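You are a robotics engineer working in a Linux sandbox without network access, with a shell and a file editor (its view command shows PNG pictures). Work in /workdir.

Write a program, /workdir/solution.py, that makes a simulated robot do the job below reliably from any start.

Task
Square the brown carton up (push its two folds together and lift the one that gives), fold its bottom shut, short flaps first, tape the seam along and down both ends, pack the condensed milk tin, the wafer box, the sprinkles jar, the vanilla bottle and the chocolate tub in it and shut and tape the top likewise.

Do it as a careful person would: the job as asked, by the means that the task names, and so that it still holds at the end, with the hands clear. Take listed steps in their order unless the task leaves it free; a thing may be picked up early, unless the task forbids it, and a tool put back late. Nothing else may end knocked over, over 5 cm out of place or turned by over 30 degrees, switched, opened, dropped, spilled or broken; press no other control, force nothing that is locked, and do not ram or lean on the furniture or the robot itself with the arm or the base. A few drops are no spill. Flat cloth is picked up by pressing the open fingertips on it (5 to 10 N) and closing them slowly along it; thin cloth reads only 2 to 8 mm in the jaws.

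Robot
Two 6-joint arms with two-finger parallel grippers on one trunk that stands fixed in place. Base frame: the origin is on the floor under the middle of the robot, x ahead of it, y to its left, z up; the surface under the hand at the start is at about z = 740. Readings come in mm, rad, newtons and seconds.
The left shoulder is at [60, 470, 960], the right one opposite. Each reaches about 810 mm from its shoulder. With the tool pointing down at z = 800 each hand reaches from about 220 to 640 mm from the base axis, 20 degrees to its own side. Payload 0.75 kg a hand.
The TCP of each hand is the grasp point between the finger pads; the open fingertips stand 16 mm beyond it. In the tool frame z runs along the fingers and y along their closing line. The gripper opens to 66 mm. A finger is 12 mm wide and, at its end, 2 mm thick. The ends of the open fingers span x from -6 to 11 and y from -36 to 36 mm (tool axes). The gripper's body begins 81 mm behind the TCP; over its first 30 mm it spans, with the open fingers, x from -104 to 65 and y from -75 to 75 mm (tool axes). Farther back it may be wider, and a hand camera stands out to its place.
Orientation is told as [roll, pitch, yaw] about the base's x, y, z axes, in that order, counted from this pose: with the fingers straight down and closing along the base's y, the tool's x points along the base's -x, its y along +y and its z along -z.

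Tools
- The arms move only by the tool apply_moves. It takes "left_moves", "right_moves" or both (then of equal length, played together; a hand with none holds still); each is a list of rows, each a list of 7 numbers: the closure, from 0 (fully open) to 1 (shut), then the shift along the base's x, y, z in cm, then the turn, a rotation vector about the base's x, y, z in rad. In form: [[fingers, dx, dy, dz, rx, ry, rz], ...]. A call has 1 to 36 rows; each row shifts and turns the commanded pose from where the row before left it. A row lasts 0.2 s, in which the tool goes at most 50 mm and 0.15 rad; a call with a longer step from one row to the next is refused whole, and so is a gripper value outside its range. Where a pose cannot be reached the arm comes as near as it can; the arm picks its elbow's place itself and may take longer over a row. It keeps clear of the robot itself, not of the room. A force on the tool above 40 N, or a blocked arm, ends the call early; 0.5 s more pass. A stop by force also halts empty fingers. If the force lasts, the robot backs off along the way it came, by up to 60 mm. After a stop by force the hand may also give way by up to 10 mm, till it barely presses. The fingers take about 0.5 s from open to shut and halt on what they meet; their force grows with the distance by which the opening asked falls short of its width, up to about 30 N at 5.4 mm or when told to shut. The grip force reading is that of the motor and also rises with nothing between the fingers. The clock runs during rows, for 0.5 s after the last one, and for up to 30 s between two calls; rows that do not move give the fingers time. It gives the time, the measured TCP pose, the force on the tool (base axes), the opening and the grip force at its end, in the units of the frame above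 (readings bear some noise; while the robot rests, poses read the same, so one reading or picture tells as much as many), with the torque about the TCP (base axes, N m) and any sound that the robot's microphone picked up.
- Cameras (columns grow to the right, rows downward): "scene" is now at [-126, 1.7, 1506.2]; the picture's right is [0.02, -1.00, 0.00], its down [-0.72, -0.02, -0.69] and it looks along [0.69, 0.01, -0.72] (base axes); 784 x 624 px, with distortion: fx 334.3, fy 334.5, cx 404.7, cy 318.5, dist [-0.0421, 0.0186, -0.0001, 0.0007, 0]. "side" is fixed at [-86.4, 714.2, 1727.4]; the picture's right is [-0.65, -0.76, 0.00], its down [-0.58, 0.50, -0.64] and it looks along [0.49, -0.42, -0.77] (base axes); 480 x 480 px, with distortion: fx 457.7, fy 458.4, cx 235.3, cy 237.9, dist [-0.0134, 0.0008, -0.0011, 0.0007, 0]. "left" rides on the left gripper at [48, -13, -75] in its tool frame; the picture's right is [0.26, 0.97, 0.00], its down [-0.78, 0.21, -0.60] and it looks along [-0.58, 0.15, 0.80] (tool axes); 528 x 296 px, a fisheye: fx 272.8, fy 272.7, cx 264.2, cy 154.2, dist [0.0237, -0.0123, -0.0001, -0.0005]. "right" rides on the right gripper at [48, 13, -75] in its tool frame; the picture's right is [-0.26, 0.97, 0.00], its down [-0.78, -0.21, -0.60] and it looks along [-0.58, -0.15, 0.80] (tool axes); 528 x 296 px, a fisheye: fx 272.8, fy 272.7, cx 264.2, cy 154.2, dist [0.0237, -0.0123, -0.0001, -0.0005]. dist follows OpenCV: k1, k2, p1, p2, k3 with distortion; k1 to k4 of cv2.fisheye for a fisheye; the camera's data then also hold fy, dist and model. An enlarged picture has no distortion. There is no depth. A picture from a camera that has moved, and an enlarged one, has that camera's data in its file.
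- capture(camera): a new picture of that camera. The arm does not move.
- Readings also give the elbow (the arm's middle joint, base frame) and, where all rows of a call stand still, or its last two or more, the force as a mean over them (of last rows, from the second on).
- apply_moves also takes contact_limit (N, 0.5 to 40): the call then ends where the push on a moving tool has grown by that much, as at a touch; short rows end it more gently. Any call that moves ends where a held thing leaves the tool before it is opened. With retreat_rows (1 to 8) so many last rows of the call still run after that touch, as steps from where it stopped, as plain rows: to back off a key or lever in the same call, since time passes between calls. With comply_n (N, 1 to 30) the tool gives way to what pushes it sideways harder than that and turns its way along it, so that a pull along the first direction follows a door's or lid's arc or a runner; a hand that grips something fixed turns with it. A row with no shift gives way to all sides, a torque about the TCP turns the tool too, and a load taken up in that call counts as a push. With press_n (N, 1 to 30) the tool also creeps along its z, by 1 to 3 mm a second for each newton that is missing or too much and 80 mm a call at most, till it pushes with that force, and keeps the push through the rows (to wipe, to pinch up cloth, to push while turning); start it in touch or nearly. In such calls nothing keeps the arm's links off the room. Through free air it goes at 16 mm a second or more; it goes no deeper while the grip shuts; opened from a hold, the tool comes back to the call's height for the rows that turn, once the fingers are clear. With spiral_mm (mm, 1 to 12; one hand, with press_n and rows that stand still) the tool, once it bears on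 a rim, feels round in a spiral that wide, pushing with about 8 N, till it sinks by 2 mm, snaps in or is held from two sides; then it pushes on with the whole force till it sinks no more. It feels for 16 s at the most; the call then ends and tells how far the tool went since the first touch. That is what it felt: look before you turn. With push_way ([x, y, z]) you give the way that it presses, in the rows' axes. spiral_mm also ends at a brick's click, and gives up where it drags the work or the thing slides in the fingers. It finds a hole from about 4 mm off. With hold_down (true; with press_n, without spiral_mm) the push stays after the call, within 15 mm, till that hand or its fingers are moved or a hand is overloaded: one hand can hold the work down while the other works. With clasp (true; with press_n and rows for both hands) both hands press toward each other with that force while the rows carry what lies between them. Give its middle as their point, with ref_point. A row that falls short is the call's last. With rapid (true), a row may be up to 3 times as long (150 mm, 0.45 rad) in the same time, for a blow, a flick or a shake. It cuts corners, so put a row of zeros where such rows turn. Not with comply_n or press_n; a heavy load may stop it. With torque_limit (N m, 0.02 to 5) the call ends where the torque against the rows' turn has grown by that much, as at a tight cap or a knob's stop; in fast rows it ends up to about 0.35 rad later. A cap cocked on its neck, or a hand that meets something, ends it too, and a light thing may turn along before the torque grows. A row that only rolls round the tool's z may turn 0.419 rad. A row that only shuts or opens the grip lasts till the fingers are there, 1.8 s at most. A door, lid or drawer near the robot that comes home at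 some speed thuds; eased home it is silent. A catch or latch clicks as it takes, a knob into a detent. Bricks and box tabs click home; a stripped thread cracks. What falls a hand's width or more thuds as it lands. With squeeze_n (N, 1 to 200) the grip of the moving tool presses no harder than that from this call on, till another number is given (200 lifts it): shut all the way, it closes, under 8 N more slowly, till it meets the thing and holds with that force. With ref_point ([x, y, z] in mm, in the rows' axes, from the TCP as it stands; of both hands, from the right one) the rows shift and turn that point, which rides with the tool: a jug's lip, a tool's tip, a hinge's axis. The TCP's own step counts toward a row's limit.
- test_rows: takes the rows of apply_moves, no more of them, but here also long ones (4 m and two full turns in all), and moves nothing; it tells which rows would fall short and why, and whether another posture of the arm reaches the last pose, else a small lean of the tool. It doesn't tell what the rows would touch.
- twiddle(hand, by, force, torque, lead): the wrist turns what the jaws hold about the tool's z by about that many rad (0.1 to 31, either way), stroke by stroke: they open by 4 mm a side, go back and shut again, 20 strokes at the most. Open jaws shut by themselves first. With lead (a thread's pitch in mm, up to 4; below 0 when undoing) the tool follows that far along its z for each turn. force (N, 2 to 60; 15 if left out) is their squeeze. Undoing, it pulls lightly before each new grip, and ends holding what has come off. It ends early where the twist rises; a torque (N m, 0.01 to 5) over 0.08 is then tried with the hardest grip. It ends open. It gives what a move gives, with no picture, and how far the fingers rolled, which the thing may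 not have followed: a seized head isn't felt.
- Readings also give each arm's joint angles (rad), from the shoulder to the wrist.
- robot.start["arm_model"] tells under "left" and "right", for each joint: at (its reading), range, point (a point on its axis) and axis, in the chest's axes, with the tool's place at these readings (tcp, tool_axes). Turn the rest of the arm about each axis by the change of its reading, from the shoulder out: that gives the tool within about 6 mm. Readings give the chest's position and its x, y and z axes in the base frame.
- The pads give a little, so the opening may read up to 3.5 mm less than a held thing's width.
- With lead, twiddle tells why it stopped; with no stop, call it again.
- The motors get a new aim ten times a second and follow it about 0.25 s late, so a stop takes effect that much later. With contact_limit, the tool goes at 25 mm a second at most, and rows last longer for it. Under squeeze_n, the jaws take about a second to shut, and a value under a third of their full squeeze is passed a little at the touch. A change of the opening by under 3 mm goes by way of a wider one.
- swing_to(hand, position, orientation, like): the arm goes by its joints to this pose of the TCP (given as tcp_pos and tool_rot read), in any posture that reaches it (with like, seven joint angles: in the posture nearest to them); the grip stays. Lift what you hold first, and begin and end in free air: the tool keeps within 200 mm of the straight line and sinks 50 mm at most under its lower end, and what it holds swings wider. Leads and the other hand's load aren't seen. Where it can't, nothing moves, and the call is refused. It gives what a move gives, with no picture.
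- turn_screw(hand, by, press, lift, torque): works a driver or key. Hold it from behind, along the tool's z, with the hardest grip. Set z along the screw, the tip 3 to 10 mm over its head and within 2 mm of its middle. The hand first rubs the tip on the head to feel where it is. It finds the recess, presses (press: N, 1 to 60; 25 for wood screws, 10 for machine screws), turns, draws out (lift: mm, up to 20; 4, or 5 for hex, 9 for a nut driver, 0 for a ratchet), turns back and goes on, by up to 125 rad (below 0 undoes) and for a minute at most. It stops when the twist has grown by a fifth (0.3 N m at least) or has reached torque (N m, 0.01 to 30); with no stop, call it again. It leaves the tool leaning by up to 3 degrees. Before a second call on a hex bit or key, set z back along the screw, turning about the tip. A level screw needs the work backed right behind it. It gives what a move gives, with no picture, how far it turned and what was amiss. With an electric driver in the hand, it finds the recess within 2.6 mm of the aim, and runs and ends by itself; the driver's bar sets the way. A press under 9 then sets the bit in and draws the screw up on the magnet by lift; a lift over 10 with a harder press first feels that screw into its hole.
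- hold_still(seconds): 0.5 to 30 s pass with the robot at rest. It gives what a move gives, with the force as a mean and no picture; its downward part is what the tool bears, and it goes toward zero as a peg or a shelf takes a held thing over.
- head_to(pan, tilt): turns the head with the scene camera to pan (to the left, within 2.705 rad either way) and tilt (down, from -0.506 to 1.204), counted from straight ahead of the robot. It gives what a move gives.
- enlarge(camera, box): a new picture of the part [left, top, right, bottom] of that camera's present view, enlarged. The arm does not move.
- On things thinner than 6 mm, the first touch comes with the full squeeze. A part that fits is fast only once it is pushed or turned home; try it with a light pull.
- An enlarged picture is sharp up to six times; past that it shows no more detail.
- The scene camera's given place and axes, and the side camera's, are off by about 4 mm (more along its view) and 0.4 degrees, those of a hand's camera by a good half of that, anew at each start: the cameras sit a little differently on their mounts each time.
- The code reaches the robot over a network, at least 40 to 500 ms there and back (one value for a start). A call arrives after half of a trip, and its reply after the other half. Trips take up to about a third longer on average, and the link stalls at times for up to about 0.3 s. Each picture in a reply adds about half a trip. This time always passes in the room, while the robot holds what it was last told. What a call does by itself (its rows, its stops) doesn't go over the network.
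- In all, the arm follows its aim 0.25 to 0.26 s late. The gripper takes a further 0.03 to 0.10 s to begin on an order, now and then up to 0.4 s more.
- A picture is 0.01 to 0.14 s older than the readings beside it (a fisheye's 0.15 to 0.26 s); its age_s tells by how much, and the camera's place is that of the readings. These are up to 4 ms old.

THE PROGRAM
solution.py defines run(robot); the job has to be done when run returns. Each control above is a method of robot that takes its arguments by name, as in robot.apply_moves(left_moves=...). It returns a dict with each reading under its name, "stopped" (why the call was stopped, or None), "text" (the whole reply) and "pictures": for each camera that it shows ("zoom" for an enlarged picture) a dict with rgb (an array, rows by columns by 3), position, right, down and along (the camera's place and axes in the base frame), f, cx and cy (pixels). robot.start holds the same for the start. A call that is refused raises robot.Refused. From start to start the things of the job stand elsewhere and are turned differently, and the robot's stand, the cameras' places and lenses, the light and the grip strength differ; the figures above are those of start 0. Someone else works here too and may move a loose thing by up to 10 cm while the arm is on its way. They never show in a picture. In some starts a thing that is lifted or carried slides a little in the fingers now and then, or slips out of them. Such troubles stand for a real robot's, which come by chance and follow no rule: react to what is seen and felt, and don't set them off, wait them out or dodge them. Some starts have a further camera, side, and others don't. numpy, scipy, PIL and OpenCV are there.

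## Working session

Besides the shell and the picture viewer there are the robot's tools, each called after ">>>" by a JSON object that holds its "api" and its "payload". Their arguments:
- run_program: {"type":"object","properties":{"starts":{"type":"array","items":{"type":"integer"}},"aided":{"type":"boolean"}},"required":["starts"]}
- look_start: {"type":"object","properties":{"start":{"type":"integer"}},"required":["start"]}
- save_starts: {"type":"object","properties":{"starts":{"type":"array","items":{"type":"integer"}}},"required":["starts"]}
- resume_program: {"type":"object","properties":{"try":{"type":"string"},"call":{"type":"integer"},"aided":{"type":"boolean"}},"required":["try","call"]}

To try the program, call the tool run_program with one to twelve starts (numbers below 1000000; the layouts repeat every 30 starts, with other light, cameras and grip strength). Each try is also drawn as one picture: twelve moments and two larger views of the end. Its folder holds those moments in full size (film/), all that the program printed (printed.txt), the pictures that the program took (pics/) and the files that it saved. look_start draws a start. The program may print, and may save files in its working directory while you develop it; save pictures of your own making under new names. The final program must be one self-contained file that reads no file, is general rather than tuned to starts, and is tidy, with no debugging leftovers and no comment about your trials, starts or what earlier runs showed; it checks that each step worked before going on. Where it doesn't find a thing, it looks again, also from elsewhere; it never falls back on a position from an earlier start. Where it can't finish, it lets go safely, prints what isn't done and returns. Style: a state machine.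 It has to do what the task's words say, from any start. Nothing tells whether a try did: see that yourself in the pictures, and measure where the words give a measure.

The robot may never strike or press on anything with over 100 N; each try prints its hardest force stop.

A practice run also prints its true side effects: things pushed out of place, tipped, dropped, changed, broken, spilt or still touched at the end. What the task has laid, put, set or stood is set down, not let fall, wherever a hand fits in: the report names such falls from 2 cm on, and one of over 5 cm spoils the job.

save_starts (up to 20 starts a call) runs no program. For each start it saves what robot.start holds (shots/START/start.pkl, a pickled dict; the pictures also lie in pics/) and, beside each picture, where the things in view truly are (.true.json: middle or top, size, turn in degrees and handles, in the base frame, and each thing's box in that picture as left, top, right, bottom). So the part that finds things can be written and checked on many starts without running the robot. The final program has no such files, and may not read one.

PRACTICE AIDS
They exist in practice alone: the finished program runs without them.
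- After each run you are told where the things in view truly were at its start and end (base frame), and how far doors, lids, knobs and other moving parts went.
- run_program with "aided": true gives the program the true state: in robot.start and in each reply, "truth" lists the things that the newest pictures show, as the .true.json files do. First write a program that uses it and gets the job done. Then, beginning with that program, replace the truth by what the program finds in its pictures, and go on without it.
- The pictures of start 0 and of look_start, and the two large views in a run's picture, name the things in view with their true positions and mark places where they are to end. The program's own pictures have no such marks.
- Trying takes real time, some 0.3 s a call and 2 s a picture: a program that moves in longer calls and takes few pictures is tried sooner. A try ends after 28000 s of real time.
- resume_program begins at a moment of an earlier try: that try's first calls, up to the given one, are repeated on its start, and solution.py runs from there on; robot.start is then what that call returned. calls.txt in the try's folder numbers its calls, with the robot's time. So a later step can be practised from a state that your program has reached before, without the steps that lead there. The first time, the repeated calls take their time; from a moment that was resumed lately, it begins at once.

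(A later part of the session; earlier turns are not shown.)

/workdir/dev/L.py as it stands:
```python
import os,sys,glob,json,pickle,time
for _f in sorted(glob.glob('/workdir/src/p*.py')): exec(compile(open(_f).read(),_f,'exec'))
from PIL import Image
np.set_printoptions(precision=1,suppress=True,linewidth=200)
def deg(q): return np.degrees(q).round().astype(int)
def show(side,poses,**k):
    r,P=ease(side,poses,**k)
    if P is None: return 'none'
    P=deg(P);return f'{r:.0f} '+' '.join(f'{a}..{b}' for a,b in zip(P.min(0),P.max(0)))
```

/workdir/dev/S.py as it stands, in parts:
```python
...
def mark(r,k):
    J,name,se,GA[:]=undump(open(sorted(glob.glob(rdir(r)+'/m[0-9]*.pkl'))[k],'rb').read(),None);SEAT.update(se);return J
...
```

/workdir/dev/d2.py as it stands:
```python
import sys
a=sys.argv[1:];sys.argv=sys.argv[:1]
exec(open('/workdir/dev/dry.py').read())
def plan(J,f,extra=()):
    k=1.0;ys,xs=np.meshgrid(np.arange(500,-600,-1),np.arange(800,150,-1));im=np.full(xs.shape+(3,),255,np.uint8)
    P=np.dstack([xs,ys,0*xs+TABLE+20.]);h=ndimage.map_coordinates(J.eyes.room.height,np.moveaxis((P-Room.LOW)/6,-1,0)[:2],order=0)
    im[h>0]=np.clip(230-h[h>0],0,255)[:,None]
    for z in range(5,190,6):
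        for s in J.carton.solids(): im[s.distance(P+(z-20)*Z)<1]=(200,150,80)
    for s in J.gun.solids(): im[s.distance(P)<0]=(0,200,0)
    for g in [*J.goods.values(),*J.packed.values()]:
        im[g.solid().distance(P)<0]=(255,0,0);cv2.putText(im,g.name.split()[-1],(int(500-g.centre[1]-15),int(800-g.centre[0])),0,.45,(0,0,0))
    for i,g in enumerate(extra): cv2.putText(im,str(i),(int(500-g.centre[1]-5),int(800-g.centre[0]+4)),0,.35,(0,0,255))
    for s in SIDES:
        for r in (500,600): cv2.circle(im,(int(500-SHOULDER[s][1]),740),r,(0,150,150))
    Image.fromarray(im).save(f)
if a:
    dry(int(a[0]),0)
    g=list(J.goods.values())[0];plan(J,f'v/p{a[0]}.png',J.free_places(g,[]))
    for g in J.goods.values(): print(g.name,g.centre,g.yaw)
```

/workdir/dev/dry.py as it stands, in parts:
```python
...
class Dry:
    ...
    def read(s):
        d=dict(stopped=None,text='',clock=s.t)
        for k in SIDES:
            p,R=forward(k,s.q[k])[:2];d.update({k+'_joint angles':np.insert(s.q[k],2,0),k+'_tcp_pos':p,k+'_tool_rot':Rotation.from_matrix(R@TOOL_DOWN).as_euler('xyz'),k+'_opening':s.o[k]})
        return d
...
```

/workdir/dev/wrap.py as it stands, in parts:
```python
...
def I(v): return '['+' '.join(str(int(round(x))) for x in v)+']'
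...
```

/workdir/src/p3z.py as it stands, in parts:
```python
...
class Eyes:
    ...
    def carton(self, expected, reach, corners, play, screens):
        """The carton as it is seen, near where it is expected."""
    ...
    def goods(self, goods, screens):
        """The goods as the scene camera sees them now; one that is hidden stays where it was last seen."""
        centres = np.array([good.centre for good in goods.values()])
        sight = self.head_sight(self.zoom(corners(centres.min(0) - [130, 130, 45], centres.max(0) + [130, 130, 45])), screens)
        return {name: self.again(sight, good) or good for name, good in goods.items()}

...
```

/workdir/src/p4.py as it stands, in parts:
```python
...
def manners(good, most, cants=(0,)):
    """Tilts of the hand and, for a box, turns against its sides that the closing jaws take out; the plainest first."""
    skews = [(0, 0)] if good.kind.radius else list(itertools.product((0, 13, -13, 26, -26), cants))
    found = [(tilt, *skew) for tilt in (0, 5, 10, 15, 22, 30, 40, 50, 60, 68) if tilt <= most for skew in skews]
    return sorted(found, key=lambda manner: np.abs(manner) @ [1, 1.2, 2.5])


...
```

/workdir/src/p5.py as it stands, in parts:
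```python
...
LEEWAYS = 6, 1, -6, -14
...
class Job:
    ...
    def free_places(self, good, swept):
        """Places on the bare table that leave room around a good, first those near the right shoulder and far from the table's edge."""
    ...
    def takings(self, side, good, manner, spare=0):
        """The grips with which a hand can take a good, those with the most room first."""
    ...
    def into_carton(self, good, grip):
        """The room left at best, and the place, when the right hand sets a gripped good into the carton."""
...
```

View /workdir/v/a.jpg

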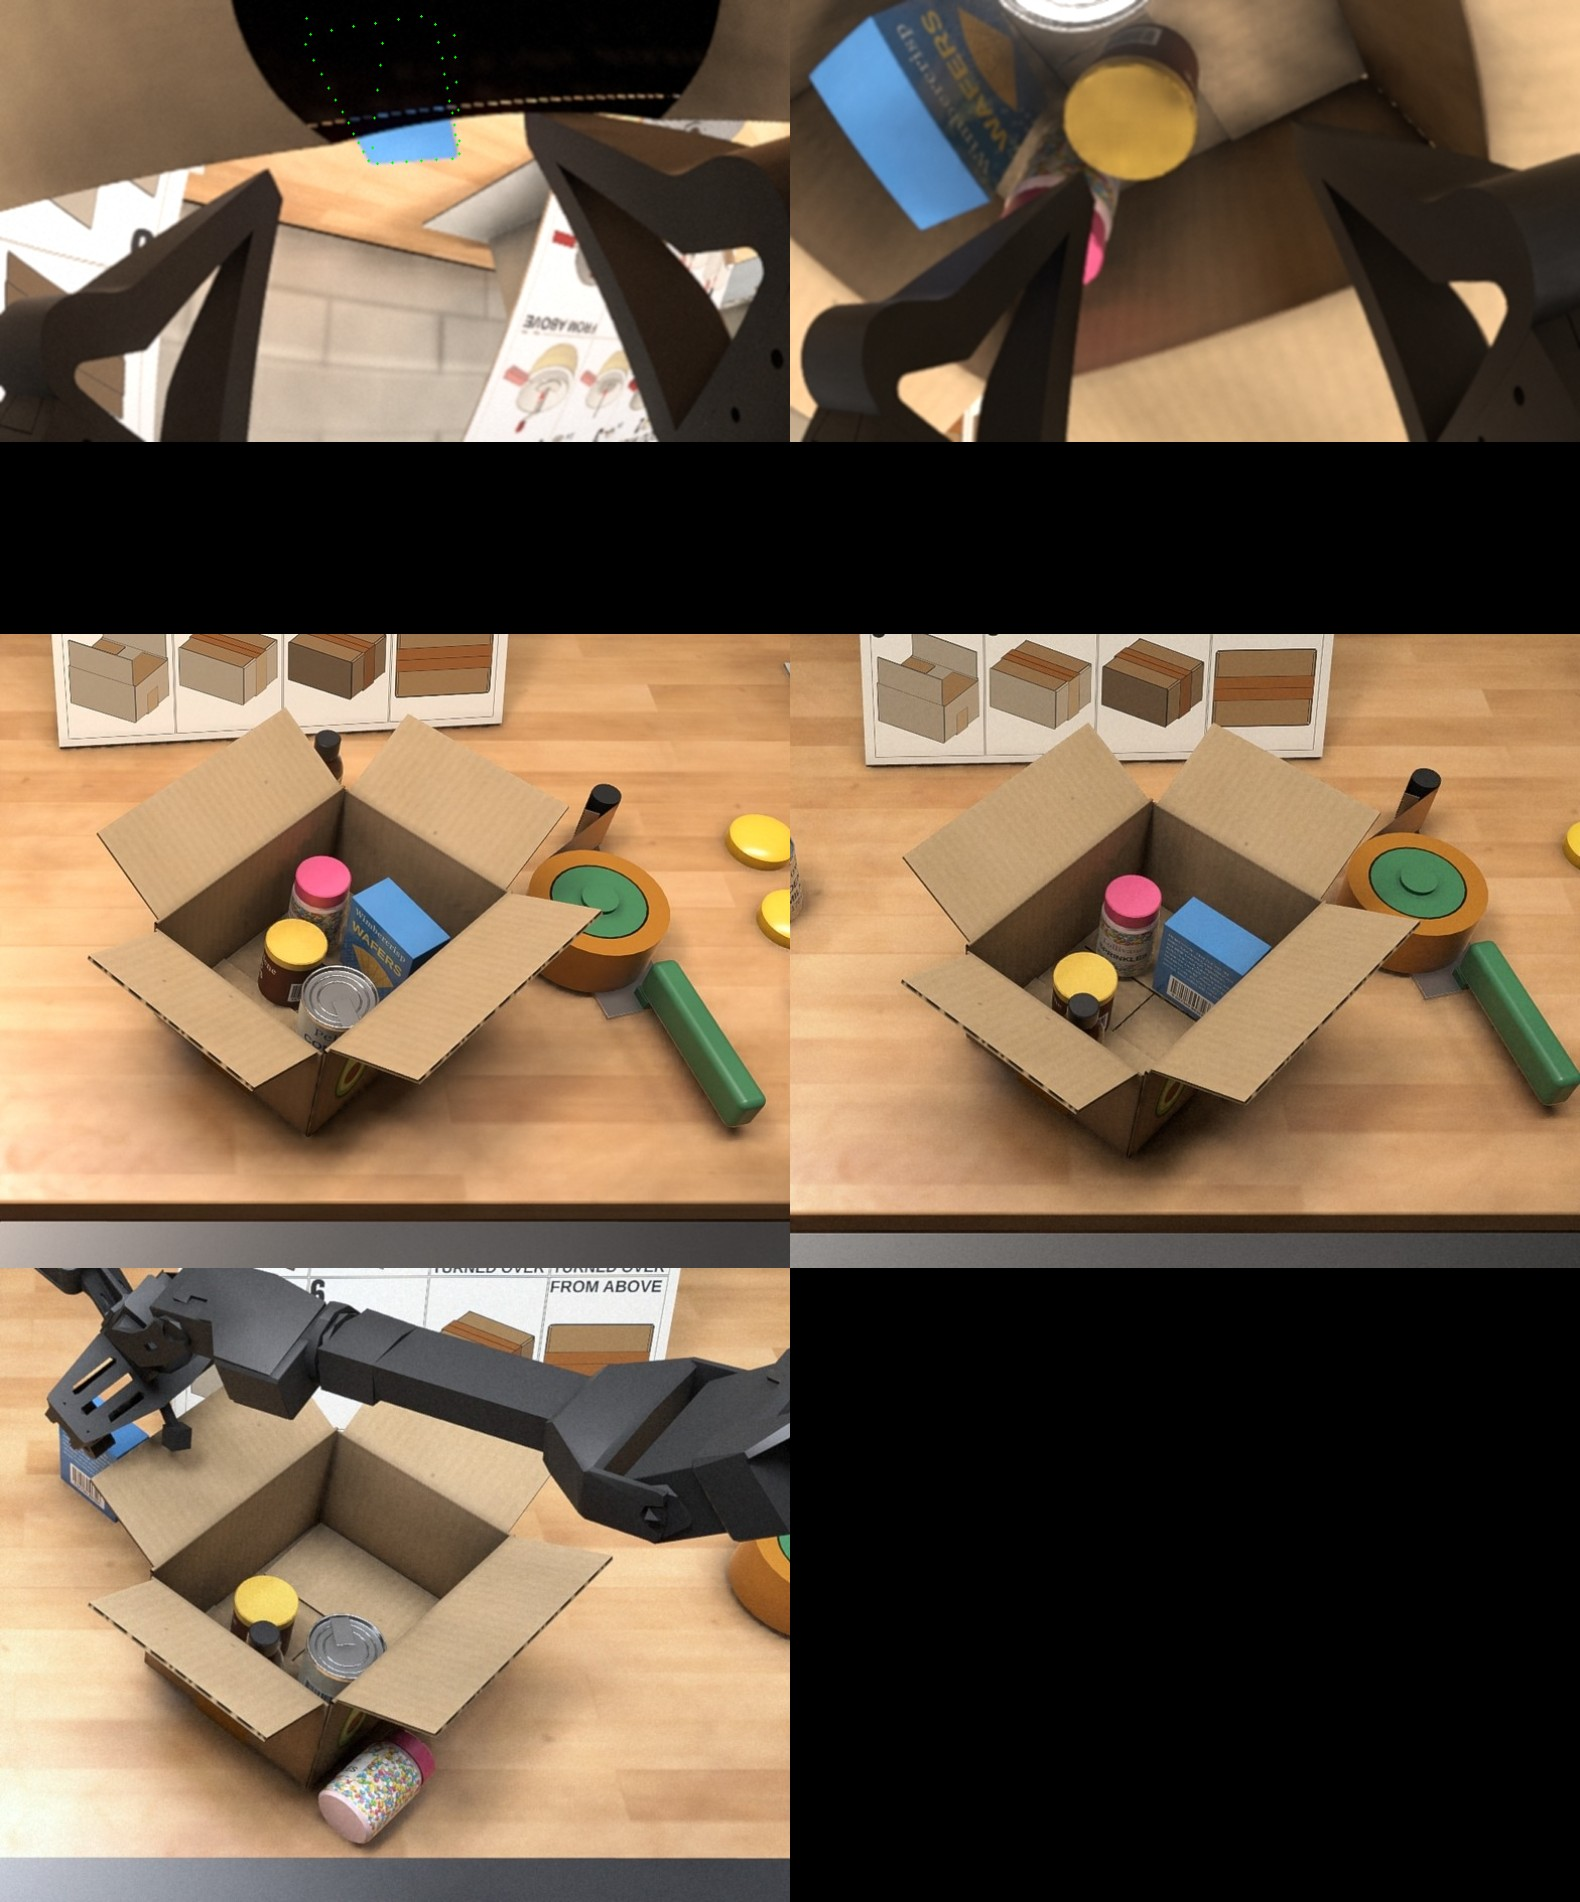

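```bash
cd /workdir && grep -E 'jar@' runs/072_start23/log.txt | sed 's/C\[.*\] y.*f\[[^]]*\]//' | cut -c1-150; grep -E 'tub@' runs/072_start12/log.txt | sed 's/C\[.*\] y.*f\[[^]]*\]//' | cut -c1-150 | tail -7; head -8 runs/072_start12/printed.txt | cut -c1-150; echo slides; for d in runs/06[7-9]_* runs/07*; do grep -E '(tin|box|jar|bottle|tub)@\[-?[0-9]+ -?[0-9]+ ([6-9]|[1-9][0-9]+)\]' $d/log.txt 2>/dev/null | sed 's/C\[.*\] y.*f\[[^]]*\]//; s/ [rl]:e\[[^]]*\]//' | awk -v d=${d#runs/} '{if(NR==1)printf "%s ",d; printf "%s | ", $0} END{if(NR)print ""}' | cut -c1-420; done; cat > /tmp/a.py <<'E'
exec(open('/workdir/dev/S.py').read())
print({n:I(g.centre) for n,g in mark('72_12',1).goods.items()})
J=mark('72_6',40);g=list(J.goods.values())[0]
for J.leeway in LEEWAYS:
    P=J.free_places(g,[])
    print(J.leeway,[(m[0],len(J.takings('left',g,m))) for m in manners(g,90)][:6])
    for p in P[:4]:
        t=[x for m in manners(p,10) for x in J.takings('right',p,m,5)]
        print('  ',I(p.centre),len(t),t and round(J.into_carton(p,t[0])[0],1))
print({n:I((g.centre-J.carton.centre)@J.carton.axes) for n,g in J.packed.items()})
E
python3 /tmp/a.py
```

```text
121 make_room r:e[-1 1 1] o43  jar@[-1 -1 -3]t0
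122 make_room r:e[-1 2 2] o43  jar@[-1 -1 -3]t0
125 make_room r:e[0 -1 -7] o43  jar@[0 0 -2]t1
126 make_room r:e[0 -1 -3] o43  jar@[0 -1 -2]t0
127 make_room r:e[0 -1 0] o43  jar@[0 0 -3]t0
836 pack r:e[0 0 1] o43  jar@[-1 0 -1]t0
839 pack r:e[-2 4 -16] o0  jar@[39 -51 157]t90
858 pack l:e[-2 0 -2] o44  tub@[-1 -1 -5]t0
859 pack l:e[-2 0 -2] o44  tub@[-1 -1 -5]t0
860 pack l:e[-3 2 -2] o44  tub@[-1 -1 -5]t0
886 pack r:e[1 3 7] o44  tub@[-3 0 -3]t1
889 pack r:e[-2 -3 -1] o44  tub@[-2 0 -3]t1
892 pack r:e[0 -2 1] o44  tub@[-2 -1 -3]t0
893 pack r:e[1 -1 -3] o44  tub@[-3 -1 -3]t1
   survey miss [0 1 1 1 0 0]
0 survey t80 C[433 -119 747] y-96 th2 f[0 0 0 0]
   take left condensed milk tin 0 [ 0.3 -0.3]1 make_room t118 
   take left wafer box 40 [ 1.3 -0.3]2 make_room t143  box[6 -3 0]t0
   take right vanilla bottle 30 [ 2.6 -0.7]3 make_room t171 
4 make_room t177 
5 slide t193 C[448 -104 746] y-92 th2 f[0 0 0 0]
6 slide t193 C[448 -104 746] y-92 th2 f[0 0 0 0]
slides
067_start0 459 pack o54  tin@[-1 1 22]t0 | 470 pack o0  tin@[5 -1 134]t0  thud | 599 pack o34  box@[-4 -3 19]t2 | 605 pack o34  box@[-5 -3 19]t2 | 606 pack o34  box@[-6 -2 19]t2 | 607 pack o34  box@[-6 -2 18]t2 | 608 pack o58  box@[-4 -4 17]t0 | 633 pack o34  box@[-1 1 9]t2 | 634 pack o34  box@[-1 2 9]t2 | 655 pack o40  jar@[-12 -1 17]t1 | 670 pack o40  jar@[-13 -1 19]t1 | 671 pack o40  jar@[-12 -1 18]t1 | 672 pack o
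069_start0 520 pack o0  tin@[-193 -12 873]t90  thud, thud, thud | 
069_start15 802 pack o44  jar@[2 1 26]t0 | 804 pack o0  jar@[-5 -3 53]t0 | 951 pack o44  jar@[-2 -3 25]t0 | 952 pack o0  jar@[-2 9 41]t0 | 
070_start1 144 make_room o0  tin@[-2 -23 29]t0 | 
070_start23 120 make_room o44  jar@[1 0 14]t1 | 121 make_room o0  jar@[-2 -4 33]t0 | 189 make_room o35  box@[8 -1 17]t5 | 190 make_room o35  box@[8 0 18]t5 | 192 make_room o35  box@[9 -1 18]t4 | 193 make_room o34  box@[9 0 15]t2 | 195 make_room o34  box@[12 -1 14]t0 | 
071_start1 521 pack o0  tin@[-13 -36 20]t0 | 
071_start21 577 pack o53  tin@[4 0 6]t0 | 579 pack o53  tin@[4 -1 6]t0 | 583 pack o62  tin@[4 0 6]t0 | 720 pack o21  bottle@[6 -1 24]t2 | 725 pack o21  bottle@[5 3 24]t1 | 728 pack o21  bottle@[4 4 24]t1 | 729 pack o21  bottle@[4 5 24]t1 | 734 recover o21  bottle@[5 4 23]t0 | 736 recover o21  bottle@[5 4 23]t0 | 742 recover o21  bottle@[6 -2 23]t0 | 743 recover o21  bottle@[7 -1 23]t0 | 744 recover o21  bottle@[7 -3 
071_start9 614 pack o43  jar@[-2 1 7]t0 | 615 pack o43  jar@[-1 0 6]t0 | 616 pack o43  jar@[-2 0 6]t0 | 
072_start12 792 pack o43  jar@[-6 -2 6]t1 | 806 pack o43  jar@[-4 0 7]t1 | 806 pack o43  jar@[-3 0 7]t1 | 808 pack o43  jar@[-4 0 6]t1 | 
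072_start23 839 pack o0  jar@[39 -51 157]t90 | 
{'condensed milk tin': '[407 147 773]', 'wafer box': '[614 80 780]', 'sprinkles jar': '[671 186 778]', 'vanilla bottle': '[596 -35 781]', 'chocolate tub': '[597 222 767]'}
6 [(0, 23), (5, 46), (10, 43), (15, 29), (22, 22), (30, 18)]
   [588 -142 773] 0 []
   [388 66 773] 0 []
   [284 106 773] 0 []
   [292 74 773] 0 []
1 [(0, 23), (5, 46), (10, 45), (15, 31), (22, 23), (30, 19)]
   [588 -142 773] 0 []
   [388 66 773] 0 []
   [284 106 773] 1 -6.9
   [292 74 773] 0 []
-6 [(0, 23), (5, 46), (10, 46), (15, 32), (22, 26), (30, 23)]
   [588 -142 773] 0 []
   [388 66 773] 0 []
   [284 106 773] 1 -6.9
   [292 74 773] 0 []
-14 [(0, 23), (5, 46), (10, 46), (15, 35), (22, 27), (30, 23)]
   [588 -142 773] 0 []
   [388 66 773] 0 []
   [284 106 773] 1 -6.9
   [292 74 773] 0 []
{'sprinkles jar': '[35 39 -13]', 'wafer box': '[44 -31 -10]', 'vanilla bottle': '[-71 -3 -9]', 'chocolate tub': '[-34 24 -23]'}
```

```bash
cd /workdir && cat > /tmp/a.py <<'E'
import sys;sys.argv=sys.argv[:1]
exec(open('/workdir/dev/d2.py').read())
J=mark('72_6',40);g=list(J.goods.values())[0]
P=J.free_places(g,[]);plan(J,'v/p6.png',P)
J.leeway=-6
for p in P[:9]:
    o=[]
    for m in manners(p,40):
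        t=J.takings('right',p,m,5)
        o.append((m[0],len(t),t and max(round(J.into_carton(p,x)[0]) for x in (t[0],t[-1]))))
    print('  ',I(p.centre),o)
E
python3 /tmp/a.py; sed -n '/^class Solid/,/^class Balls/p' src/p0.py; sed -n 1,30p src/p0.py
```

```text
   [588 -142 773] [(0, 0, []), (5, 0, []), (10, 0, []), (15, 0, []), (22, 0, []), (30, 0, []), (40, 0, [])]
   [388 66 773] [(0, 0, []), (5, 0, []), (10, 0, []), (15, 0, []), (22, 0, []), (30, 0, []), (40, 0, [])]
   [284 106 773] [(0, 0, []), (5, 0, []), (10, 1, -7), (15, 4, 1), (22, 2, -3), (30, 1, -5), (40, 0, [])]
   [292 74 773] [(0, 0, []), (5, 0, []), (10, 0, []), (15, 0, []), (22, 2, -3), (30, 2, -5), (40, 0, [])]
   [284 42 773] [(0, 0, []), (5, 0, []), (10, 1, -7), (15, 1, -3), (22, 1, -3), (30, 2, -5), (40, 0, [])]
   [284 -14 773] [(0, 0, []), (5, 0, []), (10, 0, []), (15, 0, []), (22, 0, []), (30, 0, []), (40, 1, -9)]
   [316 90 773] [(0, 0, []), (5, 0, []), (10, 0, []), (15, 0, []), (22, 0, []), (30, 0, []), (40, 1, -9)]
   [356 74 773] [(0, 0, []), (5, 0, []), (10, 0, []), (15, 0, []), (22, 0, []), (30, 0, []), (40, 0, [])]
   [300 18 773] [(0, 0, []), (5, 0, []), (10, 0, []), (15, 0, []), (22, 0, []), (30, 0, []), (40, 1, -9)]
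class Solid:
    """A box, rounded about its third axis by a radius."""

    def __init__(self, centre, half, axes=None, radius=0.0):
        self.centre, self.half = np.array(centre, float), np.array(half, float)
        self.axes, self.radius = np.eye(3) if axes is None else axes, radius

    def distance(self, P):
        d = np.abs((P - self.centre) @ self.axes) - self.half
        x, y, z = d[..., 0], d[..., 1], d[..., 2]
        flat = np.hypot(np.maximum(x, 0), np.maximum(y, 0)) + np.minimum(np.maximum(x, y), 0) - self.radius
        return np.hypot(np.maximum(flat, 0), np.maximum(z, 0)) + np.minimum(np.maximum(flat, z), 0)

    def hides(self, eye, P):
        half = self.half + 0.9 * self.radius * LEVEL - 0.3
        start, rays = (eye - self.centre) @ self.axes, (P - eye) @ self.axes + 1e-9
        one, two = (-half - start) / rays, (half - start) / rays
        enter, leave = np.minimum(one, two).max(-1), np.maximum(one, two).min(-1)
        return (enter < np.minimum(leave, 1)) & (leave > 0)


class Balls:
"""Set up a flat carton, tape its bottom, pack five goods in it and tape its top.

Lengths are in mm and forces in N. Angles are in degrees, except those of the joints, which are in rad.
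"""
import contextlib
import copy
import itertools
from collections import namedtuple

import cv2
import numpy as np
from scipy import ndimage
from scipy.optimize import least_squares
from scipy.sparse.csgraph import dijkstra
from scipy.spatial.transform import Rotation

X, Y, Z = np.eye(3)
LEVEL = np.array([1.0, 1.0, 0.0])
TABLE = 740.0
SIDES = ('left', 'right')
OTHER = {'left': 'right', 'right': 'left'}
TOOL_DOWN = np.diag([-1.0, 1.0, -1.0])


class Trouble(Exception):
    """A step cannot be done as planned."""


class Blocked(Trouble):
    """An arm finds no free way, and has not moved."""
```

View /workdir/v/p6.png

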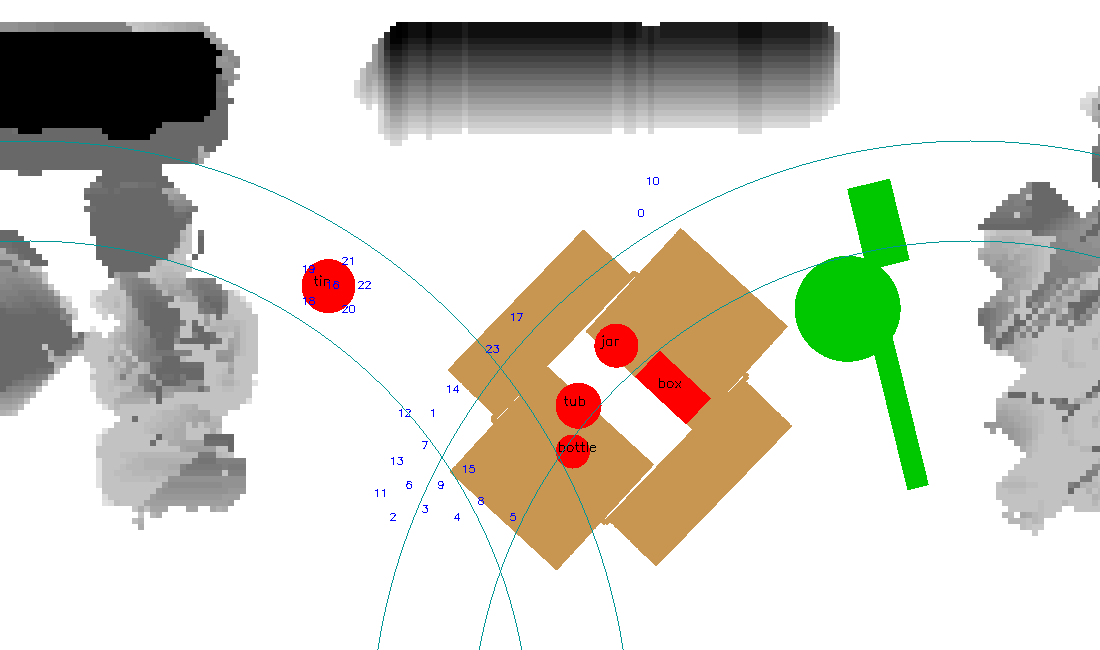

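```bash
cd /workdir && cat dev/ed.py dev/par dev/pr; sed -n 1,58p src/p2.py; grep -E '^(89[3-9]) ' runs/072_start12/log.txt | sed 's/C\[.*\] y.*f\[[^]]*\]//'; cp -r src /workdir/v/src72
```

```text
import glob
def sub(a,b,n=1):
    hit=[f for f in glob.glob('/workdir/src/p*.py') if a in open(f).read()]
    assert len(hit)==1,(hit,a);s=open(hit[0]).read();assert n==0 or s.count(a)==n,(s.count(a),a);open(hit[0],'w').write(s.replace(a,b))
def between(a,b,new):
    hit=[f for f in glob.glob('/workdir/src/p*.py') if a in open(f).read()]
    assert len(hit)==1,(hit,a);s=open(hit[0]).read();assert s.count(a)==1,a;i=s.index(a);j=s.index(b,i+1) if b else len(s);open(hit[0],'w').write(s[:i]+new+s[j:])
#!/bin/bash
export OMP_NUM_THREADS=1; python3 $1 1 2 4 8 9 13 > /tmp/a 2>&1 & python3 $1 15 18 19 21 23 29 >/tmp/b 2>&1; wait; cat /tmp/a /tmp/b | sed 's/\[ */[/g; s/  */ /g' | tail -${2:-40}
#!/bin/bash
# pr run pattern starts...
r=$(printf %03d $1); p=$2; shift 2
for d in ${@:-$(ls -d /workdir/runs/${r}_* | sed 's/.*start//' | sort -n)}; do echo "== $d"; grep -v '^ *$' /workdir/runs/${r}_start$d/printed.txt | grep -E "$p" | sed 's/  */ /g' | cut -c1-200; done


# ---------------------------------------------------------------- the things

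LONG, SHORT, WALL, FLAP, BOARD = 200.0, 150.0, 111.0, 75.0, 3.5
FLOOR = TABLE + 2 * BOARD
NEAR, FAR, BACK, FRONT = range(4)


class Carton:
    """The carton. Its axes are a along the long walls, b across them and c toward the end that is being shut.

    The corner is the angle between its walls. A flap's angle counts inward from the plane of its wall."""

    def __init__(self, centre, axes, corner=90.0, flaps=(0, 0, 0, 0), far_flaps=0.0):
        self.centre, self.axes, self.corner = np.array(centre, float), axes, corner
        self.flaps, self.far_flaps = np.array(flaps, float), far_flaps
        self.a, self.b, self.c = axes.T
        self.yaw = bearing(self.a)
        self.pose = np.r_[self.centre[:2], self.yaw]

    @classmethod
    def lying(cls, x, y, yaw, corner=2.0):
        a = heading(yaw)
        return cls([x, y, TABLE + BOARD + SHORT / 2 * sin(corner)], np.column_stack([a, Z, np.cross(a, Z)]), corner)

    @classmethod
    def standing(cls, x, y, yaw, upright, corner=90.0, flaps=(0, 0, 0, 0)):
        """Upright on its shut bottom, or bottom up on its open top flaps."""
        foot = BOARD / 2 if upright else FLAP + 1
        return cls([x, y, TABLE + foot + WALL / 2], turn(Z, yaw), corner, flaps, 90.0 * upright)

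    def moved(self, pose):
        return Carton([*pose[:2], self.centre[2]], turn(Z, pose[2] - self.yaw) @ self.axes, self.corner, self.flaps, self.far_flaps)

    def folded(self, angles):
        return Carton(self.centre, self.axes, self.corner, [angles.get(k, self.flaps[k]) for k in range(4)], self.far_flaps)

    def sheared(self, corner):
        """The carton with another angle between its walls, its back wall staying in place, or the wall that it lies on."""
        shift = SHORT / 2 * (self.a * (cos(self.corner) - cos(corner)) + self.b * (sin(self.corner) - sin(corner)))
        return Carton(self.centre + shift * (-1 if self.b[2] > 0.5 else 1), self.axes, corner, self.flaps, self.far_flaps)

    def at(self, a, b, c):
        """A point, counted from the middle of the rim."""
        return self.centre + self.axes @ [a, b, c + WALL / 2]

    def wall(self, k):
        """The middle of a wall's board, its outward normal, its direction and its half length."""
        across = self.a * cos(self.corner) + self.b * sin(self.corner)
        sign = 1 if k in (FAR, BACK) else -1
        if k in (NEAR, FAR):
            out = sign * np.cross(across, self.c)
            return self.centre + sign * LONG / 2 * self.a + BOARD / 2 * out, out, across, SHORT / 2
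        return self.centre + sign * (SHORT / 2 * across + BOARD / 2 * self.b), sign * self.b, self.a, LONG / 2

    def flap(self, k, angle, radius, off=0.0, along=0.0, end=1):
        """The point of a flap at a radius from its crease, so far outside the middle of its board."""
893 pack r:e[1 -1 -3] o44  tub@[-3 -1 -3]t1
894 pack r:e[1 -1 -3] o54  tub[129 -191 7]t6
896 pack r:e[3 -1 -2] o54  tub[139 -203 5]t6
898 pack r:e[1 -1 -1] o54  tub[139 -203 5]t6
```

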